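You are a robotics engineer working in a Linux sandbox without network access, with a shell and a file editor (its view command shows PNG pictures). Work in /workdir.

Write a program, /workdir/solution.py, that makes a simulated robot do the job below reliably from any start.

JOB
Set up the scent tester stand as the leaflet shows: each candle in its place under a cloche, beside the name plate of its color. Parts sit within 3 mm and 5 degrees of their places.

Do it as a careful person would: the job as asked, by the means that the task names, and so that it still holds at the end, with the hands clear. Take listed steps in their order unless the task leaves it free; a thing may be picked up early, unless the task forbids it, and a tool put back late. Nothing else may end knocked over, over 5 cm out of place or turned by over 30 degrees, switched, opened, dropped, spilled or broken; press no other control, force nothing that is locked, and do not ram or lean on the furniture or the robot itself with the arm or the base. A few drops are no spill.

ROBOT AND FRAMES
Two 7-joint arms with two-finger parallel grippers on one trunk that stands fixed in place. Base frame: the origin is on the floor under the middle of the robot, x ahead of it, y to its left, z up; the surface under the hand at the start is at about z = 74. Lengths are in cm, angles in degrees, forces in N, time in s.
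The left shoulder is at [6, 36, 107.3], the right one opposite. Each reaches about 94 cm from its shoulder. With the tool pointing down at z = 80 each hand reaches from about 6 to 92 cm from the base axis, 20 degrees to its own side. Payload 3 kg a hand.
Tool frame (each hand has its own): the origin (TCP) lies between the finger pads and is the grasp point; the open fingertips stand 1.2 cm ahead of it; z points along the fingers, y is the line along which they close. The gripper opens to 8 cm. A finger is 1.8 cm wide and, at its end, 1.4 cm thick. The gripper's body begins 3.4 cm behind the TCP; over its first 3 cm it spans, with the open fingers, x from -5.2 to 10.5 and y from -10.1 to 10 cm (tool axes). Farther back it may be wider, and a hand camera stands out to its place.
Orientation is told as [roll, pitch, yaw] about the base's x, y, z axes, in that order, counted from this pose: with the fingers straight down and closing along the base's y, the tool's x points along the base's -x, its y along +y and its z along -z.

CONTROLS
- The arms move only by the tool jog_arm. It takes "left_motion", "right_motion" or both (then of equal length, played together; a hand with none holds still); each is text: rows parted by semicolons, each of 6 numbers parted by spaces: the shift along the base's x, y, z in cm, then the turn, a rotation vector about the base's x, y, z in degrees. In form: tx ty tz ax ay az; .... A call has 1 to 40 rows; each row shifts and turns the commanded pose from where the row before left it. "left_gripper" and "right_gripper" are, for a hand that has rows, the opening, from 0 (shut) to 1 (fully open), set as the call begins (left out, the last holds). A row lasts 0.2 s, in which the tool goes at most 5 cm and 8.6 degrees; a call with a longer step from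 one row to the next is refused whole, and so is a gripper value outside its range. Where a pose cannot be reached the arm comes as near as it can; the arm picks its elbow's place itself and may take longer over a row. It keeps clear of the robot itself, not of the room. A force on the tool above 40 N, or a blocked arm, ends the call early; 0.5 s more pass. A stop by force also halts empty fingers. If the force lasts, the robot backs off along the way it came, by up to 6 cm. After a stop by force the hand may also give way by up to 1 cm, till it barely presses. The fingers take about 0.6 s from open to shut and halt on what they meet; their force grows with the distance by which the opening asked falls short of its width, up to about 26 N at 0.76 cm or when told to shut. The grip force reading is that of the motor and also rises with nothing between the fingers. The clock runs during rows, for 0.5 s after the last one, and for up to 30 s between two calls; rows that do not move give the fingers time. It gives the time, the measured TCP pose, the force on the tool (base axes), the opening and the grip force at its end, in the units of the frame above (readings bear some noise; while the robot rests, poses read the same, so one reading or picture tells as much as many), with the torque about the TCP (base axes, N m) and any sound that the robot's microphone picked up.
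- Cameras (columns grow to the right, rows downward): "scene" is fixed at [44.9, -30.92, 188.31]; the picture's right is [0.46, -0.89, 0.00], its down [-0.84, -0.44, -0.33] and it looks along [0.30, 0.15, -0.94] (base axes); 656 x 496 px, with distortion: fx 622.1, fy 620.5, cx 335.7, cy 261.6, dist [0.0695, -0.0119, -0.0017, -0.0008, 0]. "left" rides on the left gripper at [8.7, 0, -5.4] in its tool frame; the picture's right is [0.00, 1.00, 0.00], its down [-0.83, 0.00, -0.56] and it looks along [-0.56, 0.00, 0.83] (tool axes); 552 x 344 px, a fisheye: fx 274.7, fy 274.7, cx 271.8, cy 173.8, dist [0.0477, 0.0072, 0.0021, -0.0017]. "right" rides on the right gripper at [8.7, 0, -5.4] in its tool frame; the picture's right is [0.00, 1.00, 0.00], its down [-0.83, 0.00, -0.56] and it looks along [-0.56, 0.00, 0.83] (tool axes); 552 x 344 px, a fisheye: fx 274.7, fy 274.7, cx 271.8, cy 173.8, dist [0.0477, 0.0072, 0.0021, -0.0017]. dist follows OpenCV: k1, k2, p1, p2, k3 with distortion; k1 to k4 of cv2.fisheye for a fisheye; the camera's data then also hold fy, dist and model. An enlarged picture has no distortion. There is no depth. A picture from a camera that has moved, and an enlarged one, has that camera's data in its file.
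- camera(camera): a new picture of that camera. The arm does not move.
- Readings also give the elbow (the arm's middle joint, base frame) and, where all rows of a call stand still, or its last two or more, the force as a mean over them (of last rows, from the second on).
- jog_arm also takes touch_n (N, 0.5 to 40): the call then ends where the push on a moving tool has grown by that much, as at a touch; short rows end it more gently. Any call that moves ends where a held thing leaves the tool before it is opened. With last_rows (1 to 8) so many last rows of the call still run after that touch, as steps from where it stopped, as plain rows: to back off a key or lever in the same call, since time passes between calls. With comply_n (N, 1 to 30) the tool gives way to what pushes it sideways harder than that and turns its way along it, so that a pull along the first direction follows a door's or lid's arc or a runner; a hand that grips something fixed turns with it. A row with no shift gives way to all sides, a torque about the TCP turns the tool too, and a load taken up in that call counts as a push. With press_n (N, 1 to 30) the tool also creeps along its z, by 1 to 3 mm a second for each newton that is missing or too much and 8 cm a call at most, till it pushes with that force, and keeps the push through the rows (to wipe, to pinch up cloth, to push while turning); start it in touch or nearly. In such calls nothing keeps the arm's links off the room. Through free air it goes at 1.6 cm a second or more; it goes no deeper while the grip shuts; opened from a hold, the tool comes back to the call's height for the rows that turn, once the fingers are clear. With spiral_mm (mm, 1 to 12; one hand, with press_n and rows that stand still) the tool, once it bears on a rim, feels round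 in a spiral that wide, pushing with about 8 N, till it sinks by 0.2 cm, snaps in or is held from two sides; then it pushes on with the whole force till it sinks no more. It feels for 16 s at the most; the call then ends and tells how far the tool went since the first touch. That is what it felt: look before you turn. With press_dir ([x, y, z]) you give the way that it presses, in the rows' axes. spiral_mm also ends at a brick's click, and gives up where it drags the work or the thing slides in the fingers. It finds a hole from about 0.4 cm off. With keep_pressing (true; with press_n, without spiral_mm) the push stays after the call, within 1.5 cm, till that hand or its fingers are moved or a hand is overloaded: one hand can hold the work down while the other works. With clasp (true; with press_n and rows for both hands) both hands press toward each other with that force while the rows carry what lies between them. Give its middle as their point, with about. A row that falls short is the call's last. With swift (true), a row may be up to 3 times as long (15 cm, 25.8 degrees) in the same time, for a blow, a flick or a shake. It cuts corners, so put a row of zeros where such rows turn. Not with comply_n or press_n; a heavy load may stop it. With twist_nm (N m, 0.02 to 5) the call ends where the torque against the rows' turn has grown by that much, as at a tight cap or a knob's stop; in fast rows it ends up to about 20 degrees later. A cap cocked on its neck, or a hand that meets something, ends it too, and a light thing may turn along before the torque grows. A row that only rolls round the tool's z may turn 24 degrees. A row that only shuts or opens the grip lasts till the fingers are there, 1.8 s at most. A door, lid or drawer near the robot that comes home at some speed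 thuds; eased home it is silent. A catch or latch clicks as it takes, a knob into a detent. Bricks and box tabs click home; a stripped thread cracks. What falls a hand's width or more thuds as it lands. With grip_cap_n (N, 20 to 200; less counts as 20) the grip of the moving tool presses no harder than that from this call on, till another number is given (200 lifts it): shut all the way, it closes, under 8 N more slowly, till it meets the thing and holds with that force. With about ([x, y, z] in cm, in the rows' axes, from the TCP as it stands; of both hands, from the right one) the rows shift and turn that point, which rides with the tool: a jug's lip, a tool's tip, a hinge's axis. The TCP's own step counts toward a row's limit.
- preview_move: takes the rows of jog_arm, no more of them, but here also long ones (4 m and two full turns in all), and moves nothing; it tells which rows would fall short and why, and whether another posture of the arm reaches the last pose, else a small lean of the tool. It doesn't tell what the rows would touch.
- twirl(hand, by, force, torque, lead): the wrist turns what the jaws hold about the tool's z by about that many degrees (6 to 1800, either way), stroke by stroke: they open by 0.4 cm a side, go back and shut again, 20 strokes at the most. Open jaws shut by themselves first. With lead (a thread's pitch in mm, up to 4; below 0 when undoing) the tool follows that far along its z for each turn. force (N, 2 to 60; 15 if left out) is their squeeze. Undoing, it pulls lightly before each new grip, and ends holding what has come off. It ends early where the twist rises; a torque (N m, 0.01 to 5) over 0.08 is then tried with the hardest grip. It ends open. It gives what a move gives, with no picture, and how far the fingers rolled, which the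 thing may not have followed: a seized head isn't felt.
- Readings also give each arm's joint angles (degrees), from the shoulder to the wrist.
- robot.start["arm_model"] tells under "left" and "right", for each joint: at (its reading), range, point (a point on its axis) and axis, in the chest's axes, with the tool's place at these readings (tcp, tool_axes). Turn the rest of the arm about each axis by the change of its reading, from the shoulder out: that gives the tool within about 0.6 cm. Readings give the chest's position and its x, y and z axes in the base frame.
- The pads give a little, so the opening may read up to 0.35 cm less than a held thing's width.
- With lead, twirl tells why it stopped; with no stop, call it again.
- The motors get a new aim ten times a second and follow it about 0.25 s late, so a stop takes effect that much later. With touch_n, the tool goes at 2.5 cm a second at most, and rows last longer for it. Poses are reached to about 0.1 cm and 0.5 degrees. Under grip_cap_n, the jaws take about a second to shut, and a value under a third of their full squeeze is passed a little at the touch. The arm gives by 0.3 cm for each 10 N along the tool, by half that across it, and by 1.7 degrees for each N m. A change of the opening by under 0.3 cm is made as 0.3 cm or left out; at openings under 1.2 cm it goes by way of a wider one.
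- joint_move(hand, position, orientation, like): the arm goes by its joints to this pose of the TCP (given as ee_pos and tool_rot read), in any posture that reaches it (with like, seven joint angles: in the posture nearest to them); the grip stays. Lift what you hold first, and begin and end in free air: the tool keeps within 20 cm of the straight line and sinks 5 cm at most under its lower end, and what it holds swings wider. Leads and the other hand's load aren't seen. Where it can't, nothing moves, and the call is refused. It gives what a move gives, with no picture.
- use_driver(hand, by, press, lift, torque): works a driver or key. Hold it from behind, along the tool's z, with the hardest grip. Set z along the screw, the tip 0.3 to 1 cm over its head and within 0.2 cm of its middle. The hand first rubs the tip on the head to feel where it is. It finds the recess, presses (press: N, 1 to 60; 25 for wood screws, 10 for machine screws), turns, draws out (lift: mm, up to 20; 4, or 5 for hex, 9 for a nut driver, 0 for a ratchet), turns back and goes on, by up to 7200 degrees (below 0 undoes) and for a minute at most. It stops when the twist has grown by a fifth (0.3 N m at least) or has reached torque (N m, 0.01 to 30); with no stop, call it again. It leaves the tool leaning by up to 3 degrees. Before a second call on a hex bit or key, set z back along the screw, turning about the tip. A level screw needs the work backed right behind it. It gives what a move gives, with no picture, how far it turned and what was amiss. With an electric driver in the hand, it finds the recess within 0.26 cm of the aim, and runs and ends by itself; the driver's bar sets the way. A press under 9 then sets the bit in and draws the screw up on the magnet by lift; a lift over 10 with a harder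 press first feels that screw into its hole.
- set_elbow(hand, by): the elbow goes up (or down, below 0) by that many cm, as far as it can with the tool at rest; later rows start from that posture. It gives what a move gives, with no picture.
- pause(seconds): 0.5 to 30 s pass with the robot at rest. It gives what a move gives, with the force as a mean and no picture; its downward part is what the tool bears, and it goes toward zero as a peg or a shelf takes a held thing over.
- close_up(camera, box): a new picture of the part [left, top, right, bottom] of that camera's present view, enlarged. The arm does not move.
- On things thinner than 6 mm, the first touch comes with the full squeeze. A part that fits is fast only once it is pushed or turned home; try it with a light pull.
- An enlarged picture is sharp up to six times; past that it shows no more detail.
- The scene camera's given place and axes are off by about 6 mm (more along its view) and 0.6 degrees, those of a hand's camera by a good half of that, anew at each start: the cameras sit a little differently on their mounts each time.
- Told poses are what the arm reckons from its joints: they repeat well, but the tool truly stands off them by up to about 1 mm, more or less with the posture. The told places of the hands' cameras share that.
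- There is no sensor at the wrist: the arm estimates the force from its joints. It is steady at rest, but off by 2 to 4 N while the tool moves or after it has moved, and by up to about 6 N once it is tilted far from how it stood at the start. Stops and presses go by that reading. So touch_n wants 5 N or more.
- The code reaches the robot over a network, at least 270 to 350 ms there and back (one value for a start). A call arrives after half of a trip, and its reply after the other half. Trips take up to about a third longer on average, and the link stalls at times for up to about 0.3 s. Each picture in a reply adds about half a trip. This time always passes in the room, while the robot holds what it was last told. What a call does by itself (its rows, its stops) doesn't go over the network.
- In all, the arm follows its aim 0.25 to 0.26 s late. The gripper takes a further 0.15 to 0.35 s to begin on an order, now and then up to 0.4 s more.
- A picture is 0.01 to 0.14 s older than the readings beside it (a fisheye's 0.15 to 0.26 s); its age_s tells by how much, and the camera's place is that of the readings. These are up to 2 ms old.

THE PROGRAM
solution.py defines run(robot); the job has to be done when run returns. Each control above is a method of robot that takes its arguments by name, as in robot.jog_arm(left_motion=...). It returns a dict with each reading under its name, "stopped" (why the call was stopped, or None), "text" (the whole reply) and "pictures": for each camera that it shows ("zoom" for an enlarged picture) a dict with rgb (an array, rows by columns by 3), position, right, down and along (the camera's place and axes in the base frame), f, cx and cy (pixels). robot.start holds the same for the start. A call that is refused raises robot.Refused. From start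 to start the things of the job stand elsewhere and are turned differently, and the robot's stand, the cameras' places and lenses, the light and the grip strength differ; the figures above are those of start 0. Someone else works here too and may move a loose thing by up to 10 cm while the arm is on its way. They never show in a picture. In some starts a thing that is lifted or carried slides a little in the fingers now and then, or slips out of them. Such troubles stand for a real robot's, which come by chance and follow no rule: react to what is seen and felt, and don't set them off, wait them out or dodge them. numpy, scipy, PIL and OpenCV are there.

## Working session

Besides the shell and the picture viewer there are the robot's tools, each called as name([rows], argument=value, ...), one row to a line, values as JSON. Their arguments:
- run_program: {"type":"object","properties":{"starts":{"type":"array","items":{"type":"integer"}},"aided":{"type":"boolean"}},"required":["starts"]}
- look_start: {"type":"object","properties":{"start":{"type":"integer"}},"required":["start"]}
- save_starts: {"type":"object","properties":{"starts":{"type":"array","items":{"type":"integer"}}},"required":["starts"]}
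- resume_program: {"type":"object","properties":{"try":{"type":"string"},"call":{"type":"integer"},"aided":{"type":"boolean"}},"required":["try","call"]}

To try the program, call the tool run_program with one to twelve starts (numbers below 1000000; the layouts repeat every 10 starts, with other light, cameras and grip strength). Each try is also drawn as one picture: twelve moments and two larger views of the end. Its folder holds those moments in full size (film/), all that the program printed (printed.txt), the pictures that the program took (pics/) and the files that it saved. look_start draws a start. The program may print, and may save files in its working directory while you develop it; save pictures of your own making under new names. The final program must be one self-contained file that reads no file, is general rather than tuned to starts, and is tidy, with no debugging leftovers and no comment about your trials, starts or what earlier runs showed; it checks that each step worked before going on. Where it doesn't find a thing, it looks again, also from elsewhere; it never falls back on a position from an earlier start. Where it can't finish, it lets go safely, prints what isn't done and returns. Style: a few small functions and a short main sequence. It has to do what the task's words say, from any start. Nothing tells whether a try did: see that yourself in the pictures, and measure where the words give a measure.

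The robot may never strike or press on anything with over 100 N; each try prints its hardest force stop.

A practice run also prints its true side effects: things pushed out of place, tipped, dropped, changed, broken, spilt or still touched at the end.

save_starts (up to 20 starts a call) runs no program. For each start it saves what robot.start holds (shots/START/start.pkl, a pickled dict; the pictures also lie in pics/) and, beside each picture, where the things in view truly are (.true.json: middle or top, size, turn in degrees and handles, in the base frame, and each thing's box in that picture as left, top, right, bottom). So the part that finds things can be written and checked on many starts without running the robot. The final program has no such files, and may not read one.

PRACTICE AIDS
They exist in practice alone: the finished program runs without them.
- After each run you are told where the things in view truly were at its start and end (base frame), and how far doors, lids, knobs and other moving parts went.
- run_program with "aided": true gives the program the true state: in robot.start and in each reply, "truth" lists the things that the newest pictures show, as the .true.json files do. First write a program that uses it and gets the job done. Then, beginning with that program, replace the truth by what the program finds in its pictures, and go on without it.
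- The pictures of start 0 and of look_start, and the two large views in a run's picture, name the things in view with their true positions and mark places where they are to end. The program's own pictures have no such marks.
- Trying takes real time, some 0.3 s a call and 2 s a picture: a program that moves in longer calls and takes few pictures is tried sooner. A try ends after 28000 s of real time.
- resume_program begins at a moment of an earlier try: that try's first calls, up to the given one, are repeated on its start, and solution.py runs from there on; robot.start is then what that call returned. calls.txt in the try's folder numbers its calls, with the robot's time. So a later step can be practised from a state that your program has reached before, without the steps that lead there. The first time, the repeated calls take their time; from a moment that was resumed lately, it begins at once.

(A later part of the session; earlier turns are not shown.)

```bash
cd /workdir && cat src/a_geo.py src/d_arm.py
```

```text
"""Sets up the scent tester stand with two arms and their hand cameras. Lengths in cm, angles in degrees."""
from collections import namedtuple
from contextlib import suppress
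from functools import lru_cache
from itertools import islice, product

import cv2
import numpy as np
from scipy.spatial.transform import Rotation

# ---------------------------------------------------------------- poses

HANDS = ("left", "right")
UP = np.array([0.0, 0.0, 1.0])
DOWN = np.diag([-1.0, 1.0, -1.0])  # the tool's axes with its fingers straight down


def rot(axes, angles):
    return Rotation.from_euler(axes, angles, degrees=True).as_matrix()


def pose(place=(0, 0, 0), axes=np.eye(3)):
    T = np.eye(4)
    T[:3, :3], T[:3, 3] = axes, place
    return T


def flat(x, y, z, yaw=0.0):
    return pose((x, y, z), rot("z", yaw))


def twist(step):
    """The pose for a shift and a rotation vector."""
    return pose(step[:3], Rotation.from_rotvec(step[3:], degrees=True).as_matrix())


def shifted(T, by):
    return pose(T[:3, 3] + by, T[:3, :3])


def above(T, height):
    return shifted(T, height * UP)


def about(point, axis, angle):
    return pose(point) @ pose(axes=rot(axis, angle)) @ pose(-np.array(point))


def between(A, B):
    """Shift and rotation vector, in base axes, that take pose A to pose B."""
    return np.r_[B[:3, 3] - A[:3, 3], Rotation.from_matrix(B[:3, :3] @ A[:3, :3].T).as_rotvec(degrees=True)]


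def moved(T, step):
    return pose(T[:3, 3] + step[:3], twist(step)[:3, :3] @ T[:3, :3])


def apply(T, points):
    return np.asarray(points) @ T[:3, :3].T + T[:3, 3]


def yaw_of(T):
    return np.degrees(np.arctan2(T[1, 0], T[0, 0]))


def norm(v):
    return np.linalg.norm(v, axis=-1)


def unit(v):
    return v / (norm(v)[..., None] + 1e-12)


inv = np.linalg.inv

# ---------------------------------------------------------------- the kit
# A part's origin is the middle of its foot; seen from the stand's front, x runs right, y back and z up.
# A solid is a row: middle, half sizes, 1 if it is an upright cylinder.


def block(x, y, z):
    lo, hi = np.transpose([x, y, z])
    return np.r_[(lo + hi) / 2, (hi - lo) / 2, 0]


def drum(radius, z):
    return np.r_[0, 0, np.mean(z), radius, radius, (z[1] - z[0]) / 2, 1]


def loop(points):
    return list(zip(points, np.roll(points, -1, axis=0)))


def oblong(x, y, z, dx, dy):
    return np.array([(x + a * dx / 2, y + b * dy / 2, z) for a, b in ((-1, -1), (1, -1), (1, 1), (-1, 1))])


def ring(x, y, z, radius, n=20):
    a = np.arange(n) * 2 * np.pi / n
    radius *= 1 + (np.pi / n) ** 2 / 3
    return np.c_[x + radius * np.cos(a), y + radius * np.sin(a), np.full(n, z)]


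def prism(outline, by):
    outline = np.array(outline, float)
    return loop(outline) + loop(outline + by) + list(zip(outline, outline + by))


def lathe(profile):
    """Points and normals of the surface that a profile of (radius, height) sweeps about z."""
    (r, z), (dr, dz) = ((profile[1:] + profile[:-1]) / 2).T, unit(np.diff(profile, axis=0)).T
    out = unit(ring(0, 0, 0, 1, 72))[:, None]
    return [(a[:, None] * out + b[:, None] * UP).reshape(-1, 3) for a, b in ((r, z), (dz, -dr))]


def arc(z, radius, rise, first, last):
    a = np.radians(np.linspace(first, last, 28))
    return np.c_[radius * np.cos(a), z + rise * np.sin(a)]


class Shape:
    """Solids, which hide things and are kept clear of, and edges and round faces, which are fitted to pictures."""

    def __init__(self, solids, lines=(), profile=(), piece=1.2, faint=0.05):
        self.solids, self.faint = np.array(solids), faint
        self.skin = lathe(np.reshape(profile, (-1, 2)))
        self.pieces = []
        for a, b in lines:
            cuts = np.linspace(a, b, int(np.ceil(norm(b - a) / piece)) + 1)
            self.pieces += zip(cuts[:-1], cuts[1:])
        self.pieces = np.reshape(self.pieces, (-1, 2, 3))


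def slab(dx, dy, dz, marks=(), piece=1.2):
    lines = prism(oblong(0, 0, 0, dx, dy), (0, 0, dz)) + [line for mark in marks for line in loop(mark)]
    return Shape([block((-dx / 2, dx / 2), (-dy / 2, dy / 2), (0, dz))], lines, piece=piece)


def pot(radius, height, rings):
    lines = [line for r, z in [(radius, 0), (radius, height), *rings] for line in loop(ring(0, 0, z, r))]
    return Shape([drum(radius, (0, height))], lines, np.linspace((radius, 0), (radius, height), 8))


GROOVE = np.array([12.0, 2.2, 0.5])  # where the right side's foot stands in the base
WELL = np.array([0.0, -8.6, 0.6])  # where the cup stands in the base
LEDGE = (0, -10.1, 1.6)  # where the base has room for the header to wait
STEPS = ((0, -5.0, 4.0), (0, 1.72, 8.8))  # where the tiers lie on a side
NOTCH = (0, 6.6, 14.9)  # where the header's foot is on a side
SLOT = np.array([2.8, 0, 0.4])  # where the right plate stands in a tier
DISH = np.array([8.3, 0, 0.6])  # where the right candle stands in a tier

SIDE_OUTLINE = [(-8, 0), (-8, 4), (-6.07, 4), (-6.07, 5.4), (-3.95, 5.4), (-3.95, 4), (-1.44, 4), (-1.44, 8.8),
                (0.67, 8.8), (0.67, 10.2), (2.78, 10.2), (2.78, 8.8), (5.1, 8.8), (5.1, 18), (6.2, 18),
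                (6.2, 16.3), (7, 16.3), (7, 18), (8, 18), (8, 0)]
HEADER_OUTLINE = [(-13.5, 4.6), (-13.5, 0), (-12.5, 0), (-12.5, 1.4), (-11.5, 1.4), (-11.5, 0), (11.5, 0), (11.5, 1.4),
                  (12.5, 1.4), (12.5, 0), (13.5, 0), (13.5, 4.6)]
LABEL = [(-2, 1.95), (2, 1.95), (2, 3.4), (-2, 3.4)]
SHAPES = {
    "base": slab(28, 22.4, 1.6, [oblong(x, GROOVE[1], 1.6, 1, 16.1) for x in (-12, 12)]
                 + [ring(0, WELL[1], 1.6, 1.9)], piece=2.0),
    "side": Shape([block((-0.45, 0.45), y, (0, z)) for y, z in (
        ((-8, 8), 4), ((-6.07, -3.95), 5.4), ((-1.44, 8), 8.8), ((0.67, 2.78), 10.2), ((5.1, 8), 16.3),
        ((5.1, 6.2), 18), ((7, 8), 18))], prism([(-0.45, y, z) for y, z in SIDE_OUTLINE], (0.9, 0, 0))),
    "tier": slab(27, 5.8, 1.2, [mark for s in (-1, 1) for mark in (
        oblong(12 * s, 0, 1.2, 1, 2.3), oblong(SLOT[0] * s, 0, 1.2, 4.5, 0.44), ring(DISH[0] * s, 0, 1.2, 2, 16))]),
    "header": Shape(slab(27, 0.6, 4.6).solids, prism([(x, -0.3, z) for x, z in HEADER_OUTLINE], (0, 0.6, 0))),
    "plate": slab(4.4, 0.3, 4, [np.insert(LABEL, 1, y, axis=1) for y in (-0.15, 0.15)], piece=0.7),
    "candle": pot(1.9, 2.4, [(1.83, 2.4), (1.9, 0.72), (1.9, 1.92)]),
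    "cup": pot(1.8, 3, [(1.53, 3)]),
    "cloche": Shape([drum(2.45, (0, 3.8)), drum(2, (3.8, 4.4)), drum(1.3, (4.4, 4.85)), drum(0.77, (4.85, 6.55))],
                    loop(ring(0, 0, 0, 2.3, 24)),
                    np.r_[np.linspace((2.41, 0), (2.41, 2.8), 9), arc(3.08, 2.41, 1.72, 0, 80),
                          arc(5.85, 0.76, 0.76, -55, 90)], faint=0.03),
    "side rack": slab(10, 18, 1.4),
    "plate rack": slab(12.6, 7.6, 1.2),
    "header rack": slab(28.4, 3.2, 1.6),
    "table": Shape([block((-99, 99), (-99, 99), (-9, 0))]),
}
LYING = {  # how these lie once they have fallen over, with their top toward +y; the cloche rests on its knob
    "plate": pose((0, -2, 0.15), rot("x", -90)), "candle": pose((0, -1.2, 1.9), rot("x", -90)),
    "cloche": pose((0, -2.87, 3.55), rot("x", -118))}


def lies(T):
    return T[2, 2] < 0.7


def upended(kind, T):
    return kind == "plate" and lies(T) and abs(T[2, 1]) < 0.7


def posture(kind, T):
    if upended(kind, T):
        return "plate on its side" if abs(T[2, 0]) > -T[2, 2] else "plate on its head"
    return f"lying {kind}" if lies(T) else kind


def resting(kind, T):
    """How a part that is at some pose can rest on the table with little turning."""
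    if upended(kind, T):
        quarters = round(np.degrees(np.arctan2(-T[2, 0], T[2, 2])) / 90)
        return above(about((0, 0, 2), "y", 90 * quarters), 0.2 * (quarters % 2))
    return LYING[kind] if lies(T) else np.eye(4)


class Part:
    def __init__(self, kind, T=None, colour=None, shape=None):
        self.kind, self.T, self.colour = kind, T, colour
        self.shape = shape or SHAPES[kind]
        self.name = f"{colour} {kind}" if colour else kind
        self.round = kind in ("candle", "cloche", "cup")
        self.clear = kind == "cloche"
        self.route = []  # where it was last lifted from, and where it was bound
        self.seat = self.supports = None  # once it is in place: where it belongs, and on what
        self.care = 1  # how much it costs a hand to come near it

    def points(self, T=None):
        return apply(self.T if T is None else T, np.r_[self.shape.pieces[:, 0], self.shape.skin[0][::41]])


class Solids:
    """The solids of some parts, as they stand."""

    def __init__(self, parts):
        rows = [(apply(p.T, s[:3]), p.T[:3, :3], s[3:6], s[6], p.care) for p in parts for s in p.shape.solids]
        self.middle, self.axes, self.half, self.round, self.care = (np.array(column) for column in zip(*rows))

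    def local(self, points):
        return (np.reshape(points, (1, -1, 3)) - self.middle[:, None]) @ self.axes

    def distances(self, points):
        """Signed distance from each solid to each point."""
        p = self.local(points)
        q = np.abs(p) - self.half[:, None]
        drums = self.round > 0
        q[drums, :, 0] = np.hypot(p[drums, :, 0], p[drums, :, 1]) - self.half[drums, :1]
        q[drums, :, 1] = -99
        return norm(np.maximum(q, 0)) + np.minimum(q.max(-1), 0)

    def distance(self, points):
        return self.distances(points).min(0)

    def room(self, balls):
        """The room between each solid and some balls."""
        return (self.distances(balls[:, :3]) - balls[:, 3]).min(1)

    def hide(self, eye, points, shrink=0.03):
        """Which points lie behind a solid, seen from the eye."""
        start = self.local(eye)
        ray = self.local(points) - start + 1e-9
        half = self.half[:, None] - shrink
        a, b = (-half - start) / ray, (half - start) / ray
        enter, leave = np.minimum(a, b).max(-1), np.maximum(a, b).min(-1)
        square, lead = (ray[..., :2] ** 2).sum(-1), -(ray * start)[..., :2].sum(-1)
        root = np.sqrt(np.maximum(lead ** 2 - square * ((start[..., :2] ** 2).sum(-1) - half[..., 0] ** 2), 0))
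        drums = self.round[:, None] > 0
        enter = np.where(drums, np.maximum(enter, (lead - root) / square), enter)
        leave = np.where(drums, np.minimum(leave, (lead + root) / square), leave)
        return ((0 < enter) & (enter < leave) & (enter < 1)).any(0)


# ---------------------------------------------------------------- the arms

SHOULDER = {"left": np.array([6, 36, 107.3]), "right": np.array([6, -36, 107.3])}
UPPER_ARM, FOREARM, SPAN = 32.66, 39.28, 71.6
CAMERA = np.array([8.7, 0, -5.4])  # in the tool's axes
GAZE = np.array([-0.42, 0, 0.907])  # the middle of the camera's view that the fingers leave free


def aimed(place, yaw=0.0, pitch=0.0):
    """A tool pose that points down, or by the pitch away from its camera's side."""
    return pose(place, rot("yz", (-pitch, yaw)) @ DOWN)


def bearing(T):
    """A tool pose as place, lean and yaw, in which it can be blended with another without winding up the wrist."""
    x, y, z, w = Rotation.from_matrix(T[:3, :3] @ DOWN).as_quat(canonical=True)
    yaw = 2 * np.degrees(np.arctan2(z, w))
    return np.r_[T[:3, 3], Rotation.from_matrix(rot("z", -yaw) @ T[:3, :3] @ DOWN).as_rotvec(degrees=True)[:2], yaw]


def borne(b):
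    return pose(b[:3], rot("z", b[5]) @ twist([0, 0, 0, *b[3:5], 0])[:3, :3] @ DOWN)


def blend(A, B, shares):
    return [borne(bearing(A) * (1 - share) + bearing(B) * share) for share in shares]


def spaced(stops, pace, ease=False):
    """Poses that lead from the first of some stops through the others, at most pace cm apart."""
    marks = np.array([bearing(T) for T in stops])
    way = np.abs(np.diff(marks, axis=0))
    at = np.r_[0, np.cumsum(np.maximum(norm(way[:, :3]) / pace, (norm(way[:, 3:5]) + way[:, 5]) / min(8, 4 * pace)))]
    shares = np.linspace(0, 1, int(at[-1] * (1.6 if ease else 1)) + 2)[1:]
    shares = np.sin(shares * np.pi / 2) ** 2 if ease else shares
    return [borne(b) for b in np.transpose([np.interp(shares * at[-1], at, column) for column in marks.T])]


def joints(hand, T):
    """Elbow, wrist centre and the direction from it to the tool's axis, for a raised elbow."""
    z = T[:3, 2]
    forearm = unit(T[:3, 3] - 20.7 * z - SHOULDER[hand])
    for _ in range(3):
        out = unit(forearm - (forearm @ z) * z)
        wrist = T[:3, 3] - 20.7 * z - 8.8 * out
        length, line = norm(wrist - SHOULDER[hand]), unit(wrist - SHOULDER[hand])
        along = min((length ** 2 + UPPER_ARM ** 2 - FOREARM ** 2) / (2 * length), UPPER_ARM)
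        elbow = SHOULDER[hand] + along * line + np.sqrt(UPPER_ARM ** 2 - along ** 2) * unit(UP - line[2] * line)
        forearm = unit(wrist - elbow)
    return elbow, wrist, out


def wrist_turn(hand, T):
    ahead = joints(hand, T)[1] - SHOULDER[hand]
    return abs(bearing(T)[5] - np.degrees(np.arctan2(ahead[1], ahead[0])))


def reaches(hand, T, spare=0.3):
    elbow, wrist, out = joints(hand, T)
    forearm = unit(wrist - elbow)
    return (28 < norm(wrist - SHOULDER[hand]) < SPAN - spare and wrist[0] > 30 and forearm @ T[:3, 2] < 0.95
            and T[:3, 2] @ unit(UP - forearm[2] * forearm) < -0.15 and wrist_turn(hand, T) < 145)


def drawn_in(hand, T):
    """The pose, brought nearer to the shoulder if it is out of reach."""
    for _ in range(4):
        line = joints(hand, T)[1] - SHOULDER[hand]
        T = shifted(T, -max(norm(line) - SPAN, 0) * unit(line * [1, 1, 0]))
    return T


@lru_cache(None)
def gripper(gap):
    """The left hand's shape for an opening, and balls (x, y, z, radius) that fill it."""
    fingers = [block((-0.9, 0.9), sorted(side * (gap / 2 + np.array(y))), z) for side in (-1, 1) for y, z in (
        ((0, 1.45), (-0.7, 1.2)), ((1, 2.1), (-1.6, -0.7)), ((1.2, 2.7), (-3.4, -1.6)))]
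    body = [block((-2.3, 2.3), (-10.2, 10.2), (-10.5, -3.4)), block((-5.3, -2.3), (-1.9, 1.9), (-8, -4.1)),
            block((7, 11.3), (-1.5, 1.5), (-8.2, -4.5)), block((2.3, 7), (-1, 1), (-9.5, -7))]
    balls = [(*box[:3] + spot, r) for boxes, r in ((fingers, 0.3), (body, 0.9)) for box in boxes for spot in product(
        *(np.linspace(r - half, half - r, int(np.ceil((half - r) / r)) + 1) for half in box[3:6]))]
    balls += [(0, 0, z, 4.7) for z in (-13, -17, -21)] + [(0, 7, -13, 2.8), (0, -8, -10, 2.2)]
    return Shape(fingers + body + [drum(4.7, (-26, -10.5))]), np.array(balls)


def arm_balls(hand, T, gap):
    """Balls that fill a hand and its arm; the right one mirrors the left."""
    (elbow, wrist, out), side = joints(hand, T), np.sign(SHOULDER[hand][1])
    fork, back = side * np.cross(T[:3, 2], out), unit(elbow - wrist)
    links = [wrist + a * back + b * fork for a in (0, 6, 12, 18) for b in (0, 7.8)] + [wrist + 4.4 * out]
    links += [*np.linspace(wrist + 22 * back, elbow, 4), *np.linspace(elbow, SHOULDER[hand], 5)]
    balls = gripper(round(gap, 1))[1]
    return np.r_[np.c_[apply(T, balls[:, :3] * [1, side, 1]), balls[:, 3]], np.c_[links, np.full(len(links), 5.4)]]


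def apart(balls, others):
    return (norm(balls[:, None, :3] - others[:, :3]) - balls[:, 3:] - others[:, 3]).min()


class Arms:
    def __init__(self, robot):
        self.robot, self.readings = robot, robot.start
        self.mount = {hand: np.eye(4) for hand in HANDS}  # from a camera's told pose to its true one
        self.lens = {hand: View(hand, robot.start["pictures"][hand]) for hand in HANDS}
        self.seat = {hand: inv(self.tool(hand)) @ self.lens[hand].told for hand in HANDS}

    def tool(self, hand):
        return pose(self.readings[f"{hand}_ee_pos"], rot("xyz", self.readings[f"{hand}_tool_rot"]) @ DOWN)

    def gap(self, hand):
        return self.readings[f"{hand}_finger_gap"]

    def squeezes(self, hand):
        return self.readings[f"{hand}_gripper_force"] > 5

    def part(self, hand, T=None):
        return Part("hand", self.tool(hand) if T is None else T, shape=gripper(round(max(self.gap(hand), 0), 1))[0])

    def lens_at(self, hand, T):
        """A hand's view, without a new picture, for its tool at a pose."""
        self.lens[hand].T = T @ self.seat[hand] @ self.mount[hand]
        return self.lens[hand]

    def follow(self, hand, poses, gap=None, **options):
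        """Takes the tool through the poses, one a row. Tells whether it got to the last without a stop."""
        if gap is not None:
            options[f"{hand}_gripper"] = float(np.clip(gap / 8, 0, 1))
        poses = [self.tool(hand), *poses]
        rows = [" ".join(f"{v:.4f}" for v in between(A, B)) for A, B in zip(poses, poses[1:])]
        for k in range(0, len(rows), 40):
            self.readings = self.robot.jog_arm(**{f"{hand}_motion": ";".join(rows[k:k + 40])}, **options)
            if self.readings["stopped"]:
                return False
        miss = between(self.tool(hand), poses[-1])
        return norm(miss[:3]) < 0.6 and norm(miss[3:]) < 3

    def glide(self, hand, *legs, pace=3.0, **options):
        """Goes along some legs, each a pose or a list of poses, and comes to rest after each."""
        poses = [self.tool(hand)]
        for leg in legs:
            poses += spaced([poses[-1], *np.reshape(leg, (-1, 4, 4))], pace, ease=True)
        return self.follow(hand, [drawn_in(hand, T) for T in poses[1:]], **options)

    def set_gap(self, hand, gap):
        self.follow(hand, [self.tool(hand)] * 7, gap)

    def shut(self, hand):
        self.follow(hand, [self.tool(hand)], 0)

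    def look(self, hand, at=None):
        """A picture from a hand, enlarged round some points if they are given."""
        screens = [self.part(each) for each in HANDS]
        if at is None:
            return View(hand, self.robot.camera(camera=hand)["pictures"][hand], self.mount[hand], screens)
        lens = self.lens_at(hand, self.tool(hand))
        pixels, size = lens.project(at), np.array(lens.image.shape[1::-1])
        low, high = np.clip(pixels.min(0) - 20, 0, size - 60), np.clip(pixels.max(0) + 20, 60, size)
        reply = self.robot.close_up(camera=hand, box=[int(v) for v in (*low, *high)])
        return View(hand, reply["pictures"]["zoom"], self.mount[hand], screens)
```

```bash
cd /workdir && cat src/e_bench.py
```

```text
# ---------------------------------------------------------------- knowing what stands where

HOME = {"left": aimed((56, 55, 108)), "right": aimed((56, -66, 108))}
STATIONS = {"left": (44, 24, 4, -15), "right": (-14, -33, -52, -71)}
OTHER = {"left": "right", "right": "left"}
COLOURS = ("green", "purple", "pink", "yellow")
HEADROOM = 22.5  # the height over the table at which a hand passes everything

# How far a pose may be off: shifts along and turns about x, y and z.
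LOOSE = np.array([0.5, 0.5, 0.03, 0.1, 0.1, 3])
FLAT = np.array([0.5, 0.5, 0.2, 0, 0, 1])
RACKED = np.array([0.4, 0.4, 0.015, 0.05, 0.05, 3])
HELD = np.array([0.4, 0.1, 0.4, 1.2, 4, 1])  # in the tool's axes
CLAMPED = np.array([0.4, 0.05, 0.4, 0.2, 4, 0.25])  # the same, for a board that is held by its faces
ASKEW = np.array([0.5, 0.5, 0.4, 4, 4, 6])
FALLEN = np.array([0.5, 0.5, 0.1, 2, 2, 8])
PLACED = np.array([0.2, 0.2, 0.2, 1, 1, 1])
SEATED = {"plate": np.array([0.1, 0.05, 0.12, 4, 3, 0.5]), "cloche": LOOSE}
STAND = np.array([0.15, 0.15, 0.08, 0, 0, 0.3])
PLAY = np.array([0.03, 0.03, 0.02, 0.15, 0.15, 0.1])
MOUNT = np.array([0.3, 0.3, 0.4, 0.4, 0.4, 0.4])
SLOP = np.array([0.06, 0.06, 0.06, 0.06, 0.06, 0.06])
GONE, SEEN, SURE = 0.25, 0.35, 0.55  # shares of a part's edges that are found in pictures


class Trouble(Exception):
    """A step went wrong, and may be tried again."""


class Stuck(Exception):
    """The job can't go on."""


def viewing(target, yaw, pitch, distance):
    """The tool pose whose camera looks at a point."""
    T = aimed(target, yaw, pitch)
    return shifted(T, -T[:3, :3] @ (distance * GAZE + CAMERA))


def nearest(views, part):
    return sorted(views, key=lambda view: norm(view.T[:3, 3] - part.T[:3, 3]))[:6]


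class Bench(Arms):
    def __init__(self, robot):
        super().__init__(robot)
        self.table = 74.0
        self.parts = []  # all that has been found
        self.stand = []  # the base and the parts in place on it
        self.lost = []  # the parts that have to be looked for again
        self.load = None  # the part that a hand holds, the plan for it, and where to stand it in case of trouble

    def around(self, *without):
        return [Part("table", pose(self.table * UP))] + [part for part in self.parts if part not in without]

    def way(self, hand, T):
        """Stops on an empty hand's way to a pose: up, across above everything, and down."""
        ends, points = (self.tool(hand), T), gripper(8.0)[1][:, :3]
        lowest = [min(apply(P, points)[:, 2].min(), P[2, 3] - 2) for P in ends]
        return [*(above(P, max(self.table + HEADROOM - z, 0)) for P, z in zip(ends, lowest)), T]

    def low_way(self, hand, T, load):
        """Legs of a way to a pose, straight or round a corner, that keeps a load as low as there is room for."""
        here, solids = self.tool(hand), Solids(self.around(load))
        points = apply(inv(here), load.points())

        def clear(P):
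            return min(solids.room(arm_balls(hand, P, 8)).min(), solids.distance(apply(P, points)).min()) > 2

        def raised(poses):
            z = [P[2, 3] + next((h for h in range(0, 22, 2) if clear(drawn_in(hand, above(P, h)))), 22) for P in poses]
            z = np.minimum(np.maximum.accumulate(z), np.maximum.accumulate(z[::-1])[::-1])  # no dips
            steps = np.abs(np.subtract.outer(*[np.arange(len(z))] * 2))
            z = (z - 2 * np.maximum(steps - 1, 0)).max(1)  # and gentle slopes
            return [above(P, height - P[2, 3]) for P, height in zip(poses, z)]

        middle = blend(here, T, [0.5])[0]
        corner = np.array([T[0, 3], here[1, 3], min(here[2, 3], T[2, 3])]) - middle[:3, 3]
        ways = [raised([here, *spaced([here, shifted(middle, corner * share), T], 1.5)]) for share in (0, 0.5, 1)]
        poses = min(ways, key=lambda poses: sum((P[2, 3] - self.table) ** 2 for P in poses) / len(poses) ** 0.7)
        return [poses[0], poses, T]

    def travel(self, hand, T, load=None, **options):
        """Takes a hand to a pose; an empty one sees to its elbow first, and again if it swings out on the way."""
        for _ in range(2):
            if load is None and self.askew(hand):
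                self.unwind(hand)
            stops, pace = (self.way(hand, T), 4.5) if load is None else (self.low_way(hand, T, load), 2.5)
            there = self.glide(hand, *stops, pace=pace, **options)
            if load is not None or self.readings["stopped"] or not self.askew(hand):
                break
        if not there and not self.readings["stopped"]:
            there = self.glide(hand, T) or norm(between(self.tool(hand), T)[:3]) < 2
        if not there:
            raise Trouble(f"the {hand} hand was stopped on its way")

    def askew(self, hand):
        return abs(self.readings[f"{hand}_joint angles"][2]) > 50

    def unwind(self, hand):
        """Gives an arm, well away from the work, the posture that it began in."""
        self.glide(hand, *self.way(hand, HOME[hand]))
        self.readings = self.robot.joint_move(hand=hand, position=HOME[hand][:3, 3].tolist(), orientation=[0, 0, 0],
                                              like=list(self.robot.start[f"{hand}_joint angles"]))

    def go_home(self, *hands):
        """Takes hands out of the way, one after the other. One that the other arm is in the way of waits its turn."""
        for hand in hands:
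            if norm(between(self.tool(hand), HOME[hand])) > 2:
                try:
                    self.travel(hand, HOME[hand])
                except Trouble:
                    if self.load:
                        raise
                    self.travel(OTHER[hand], HOME[OTHER[hand]])
                    self.travel(hand, HOME[hand])

    def visit(self, hand, T, **options):
        self.go_home(OTHER[hand])
        self.travel(hand, drawn_in(hand, T), **options)
        return self.look(hand)

    def overview(self, near=None):
        """Pictures from a row of places over the table, or from those near a point."""
        return [self.visit(hand, aimed((58, y, 106)), gap=8) for hand in HANDS for y in STATIONS[hand]
                if near is None or abs(y - near[1]) < 30]

    def circle(self, hand, target):
        """Pictures of a point from several sides."""
        turn = 1 if hand == "right" else -1
        return [self.visit(hand, self.way(hand, viewing(target, yaw * turn, pitch, 32))[1], gap=8)
                for yaw, pitch in ((-25, -15), (25, -25), (80, -10), (30, 18))]

    def look_round(self, target, solids):
        """Pictures of a point from above and from four sides, each as slanting as there is reach and room for."""
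        hands, stops = HANDS if target[1] > 0 else HANDS[::-1], []
        for yaw, most in ((0, -20), (-100, 20), (-35, 20), (35, 20), (100, 20)):
            ways = ((hand, self.way(hand, viewing(target, yaw, pitch, distance))[1:])
                    for pitch in range(most, -30, -8) for distance in (28, 34) for hand in hands)
            stops += islice(((hand, T) for hand, (over, T) in ways if reaches(hand, T) and all(
                solids.room(arm_balls(hand, P, 8)).min() > 2.5 for P in blend(over, T, (0.3, 0.6, 1)))), 1)
        return [self.visit(hand, T, gap=8) for hand, T in sorted(stops, key=lambda stop: stop[0])]

    def refit(self, part, views, spread=None, reach=1.2):
        """Fits a part that stands by itself, and gives the share of its edges that is seen."""
        views = nearest(views, part)
        cameras, movers = [view.T for view in views], self.stand if part in self.stand[:1] else [part]
        if spread is None:
            spread = FALLEN if lies(part.T) else RACKED if part.kind in FOOT else LOOSE
        freedoms = [(movers, spread, pose(part.T[:3, 3]))] + [([view], SLOP) for view in views]
        share = fit(freedoms, [part], views, self.around(part), reach)[part]
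        for view, T in zip(views, cameras):
            view.T = T
        return share

    def put(self, part, T):
        """Takes a part to be at a pose; the base takes along what is on it."""
        for rider in self.stand[1:] if part in self.stand[:1] else ():
            rider.T = T @ inv(part.T) @ rider.T
        part.T = T

    def likeliest(self, part, views, guesses):
        """Fits a part from guesses, each a pose, a weight and maybe a spread, and keeps the best. Gives its share."""
        best, others = (0, 0, part.T), self.around(part)
        for T, weight, *spread in guesses:
            self.put(part, T)
            share = self.refit(part, views, *spread)
            if share > SEEN:
                weight *= self.credible(part, nearest(views, part), others)
            if share > SEEN and share * weight > best[0]:
                best = (share * weight, share, part.T)
        self.put(part, best[2])
        return best[1]

    def credible(self, part, views, others):
        """How far to trust a fit: an empty slot has edges much like a plate's, and any clutter like a cloche's."""
        if part.kind == "plate":
            return Paint(part.colour, views, others, self.table).scores(part.T[None])[0] - 0.05
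        if part.kind == "cloche":
            solids, core = Solids(others), apply(part.T, np.outer((0, 3) if lies(part.T) else [3], UP))
            return np.mean(solids.distance(part.points()) < -0.35) < 0.03 and solids.distance(core).min() > 0.8
        return 1

    def find(self, part, views, near=None):
        """Searches the views for a part, upright or, if it was lifted, fallen over. Gives the share that is seen."""
        others, hits = self.around(*self.stand if part in self.stand else [part]), []
        tops = [p for p in others if p.kind in ("base", "tier", "plate rack") and near is not None]
        levels = {self.table} | {round(p.T[2, 3] + 2 * p.shape.solids[0, 5], 1) for p in tops}
        upright = Part(part.kind, pose(FOOT.get(part.kind, 0) * UP), part.colour)
        for level in levels:
            if level == self.table or part.round:
                hits += search(upright, views, level, [p for p in others if part.round or "rack" not in p.kind], near)
            if part.route and part.kind in LYING:
                hits += search(Part(part.kind, LYING[part.kind], part.colour), views, level, others, near)
        if part.route and part.kind == "plate":
            places = GRID[::2, ::2][region(near)[::2, ::2], None] + np.outer(self.table + np.arange(0.3, 14), UP)
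            tumbled = Paint(part.colour, views, [p for p in others if not p.clear], self.table).tumbled(places)
            hits = [(T, 1) for T, _ in hits] + [(T, 0.85, ASKEW) for T in tumbled]
        return self.likeliest(part, views, hits)

    def find_again(self, part):
        """Looks for a part where it stood or was bound, then round there, then from farther off, then everywhere."""
        near, solids = part.T[:3, 3] * [1, 1, 0] + self.table * UP, Solids(self.around(part))
        views = self.look_round(near + 3 * UP, solids)
        rests = [T for T in (part.T, *part.route) if solids.distance(part.points(T)).min() < 0.4]
        guesses = [(T, 1) for T in rests] + [(T, 0.85, ASKEW) for T in rests if part.route]
        attempts = (lambda: self.likeliest(part, views, guesses), lambda: self.find(part, views, near),
                    lambda: self.find(part, views + self.overview(near), near),
                    lambda: self.find(part, self.overview()))
        best, least = (0, part.T), 0.6 if part.kind == "header" else SEEN  # a fallen header half fits an upright one
        for attempt in attempts:
            if best[0] < max(SURE, least):
                best = max(best, (attempt(), part.T), key=lambda found: found[0])
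        if best[0] < least:
            raise Stuck(f"the {part.name} is not to be seen in a state in which it can be taken")
        self.put(part, best[1])
        self.review(views, part)

    def in_plain_sight(self, part, view):
        points, eye = part.points(), view.T[:3, 3]
        shown = in_sight(view, points)[1] & ~Solids(self.around(part)).hide(eye, points + 0.05 * UP)
        return norm(eye - part.T[:3, 3]) < 38 and shown.mean() > 0.8

    def review(self, views, *without):
        """Notes the loose parts that should be in plain sight in the views, and are not."""
        for part in self.around(*self.stand, *without):
            if part.round or part.kind == "tier":
                plain, T = [view for view in views if self.in_plain_sight(part, view)], part.T
                if plain and self.refit(part, plain) < GONE:
                    self.lost.append(part)
                part.T = T

    def add(self, part, views):
        """Finds a part for the first time; if need be with more pictures, which are added to the views."""
        for hand, y in (("right", -45), ("left", 20), ("right", -15), (None, None)):
            if self.find(part, views):
                self.parts.append(part)
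                return part
            if hand:
                views += self.circle(hand, np.array([72, y, self.table + 4]))
        raise Stuck(f"no {part.name} is to be seen")

    def calibrate(self, base, views):
        """Learns from pictures of the base how the cameras sit on the hands, and how high the table is."""
        for hand in HANDS[::-1]:
            views += self.circle(hand, base.T[:3, 3])
        mine = [[view for view in views if view.hand == hand] for hand in HANDS]
        fit([([base], FLAT)] + [(group, MOUNT) for group in mine], [base], views, reach=1.5)
        self.mount = {hand: inv(group[0].told) @ group[0].T for hand, group in zip(HANDS, mine)}
        self.table = base.T[2, 3]

    def survey(self):
        """Finds the whole kit, and the racks that hold some of it."""
        views = self.overview()
        self.stand = [self.add(Part("base"), views)]
        self.calibrate(self.stand[0], views)
        for kind, colour in [("tier", None)] * 2 + list(product(["candle"], COLOURS)):
            self.add(Part(kind, colour=colour), views)
        for kind, colours in (("header", [None]), ("side", [None] * 2), ("plate", COLOURS)):
            racked = [self.add(Part(kind, colour=colour), views) for colour in colours]
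            middle = np.mean([part.T for part in racked], 0)
            self.parts.append(Part(f"{kind} rack", flat(*middle[:2, 3], self.table, yaw_of(middle))))
            for part in racked:
                self.refit(part, views)
        for kind in ["cup"] + ["cloche"] * 4:
            self.add(Part(kind), views)

    def kit(self, kind, colour=None):
        return [part for part in self.parts if (part.kind, part.colour) == (kind, colour) and part not in self.stand]

    def viewpoint(self, hand, part, place, tools):
        """Where a hand best sees what the other can't of a part at a place. The other is to take these poses."""
        worker = np.concatenate([arm_balls(OTHER[hand], T, 8) for T in tools])
        worker = worker[worker[:, 3] > 0.5][::2]
        there, solids = Part(part.kind, place), Solids(self.around())
        screens = Solids(self.around(part) + [self.part(OTHER[hand], tools[0])] + [there] * (not part.clear))
        known, options = np.eye(3) + insight(self.lens_at(OTHER[hand], tools[0]), there, screens) / 2, []
        for yaw, pitch, distance in product(range(-120, 121, 20), (10, 25, 40), (25, 33)):
            T = viewing(there.points().mean(0), yaw, pitch, distance)
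            if reaches(hand, T):
                firmness = np.linalg.eigvalsh(known + insight(self.lens_at(hand, T), there, screens))
                options.append((np.log(firmness) @ [1, 0.3, 0] - distance / 50, T))
        for _, T in sorted(options, key=lambda option: -option[0]):
            stops = self.way(hand, T)
            passed = [arm_balls(hand, P, 8) for P in [T, *blend(*stops[:2], (1, 0.75, 0.5, 0.25))]]
            if all(solids.room(balls).min() > 2.5 and apart(balls[::2], worker) > 3 for balls in passed):
                return T
        raise Trouble(f"the {hand} hand has no view of the {part.name}")

    def measure(self, part, hand, supports, spread, *pivot):
        """Fits a part at a hand, and with the other hand's help the parts of the stand that are to bear it."""
        views, freedoms, before = [self.look(hand)], [], part.T
        if supports:
            surroundings = np.concatenate([part.points() + 4 * step for step in np.r_[np.eye(3), -np.eye(3)]])
            views.append(self.look(OTHER[hand], surroundings))
            freedoms += [(self.stand, STAND, self.stand[0].T)] + [([view], SLOP) for view in views]
            freedoms += [([support], PLAY) for support in supports if support.kind != "base"]
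        fitted, others = [part, *supports], self.around(part, *supports)
        for widen in (1, 3):
            part.T = before
            shares = fit([([part], spread * widen, *pivot), *freedoms], fitted, views, others, 1 + widen / 2)
            if shares[part] > SEEN:
                break
        else:
            part.T = before
            raise Trouble(f"the {part.name} is not at the {hand} hand")
        if supports and max(shares[support] for support in supports) < GONE:
            self.lost.append(self.stand[0])
            raise Trouble("the stand is not where it was")
        return shares

    def look_over(self, parts):
        """Fits the frame, and then some parts in place on it, to pictures from both sides. Gives their shares."""
        base, frame = self.stand[0], [part for part in self.stand if part.kind in ("base", "side", "tier")]
        points, views = np.concatenate([part.points() for part in parts]), []
        for hand, yaw in zip(HANDS, (-60, 60)):
            self.visit(hand, viewing(points.mean(0), yaw, 15, 30), gap=8)
            views.append(self.look(hand, points))
        freedoms = [(self.stand, STAND, base.T)] + [([view], SLOP) for view in views]
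        fit(freedoms + [([part], PLAY) for part in frame[1:]], frame, views, self.around(*frame), 1.5)
        shares = {}
        for part in parts:
            part.T, spread = part.seat(), SEATED["plate"] if part.kind == "plate" else PLACED
            shares |= fit([([part], spread)], [part], views, [p for p in self.around(part) if not p.clear], 0.8)
        return shares
```

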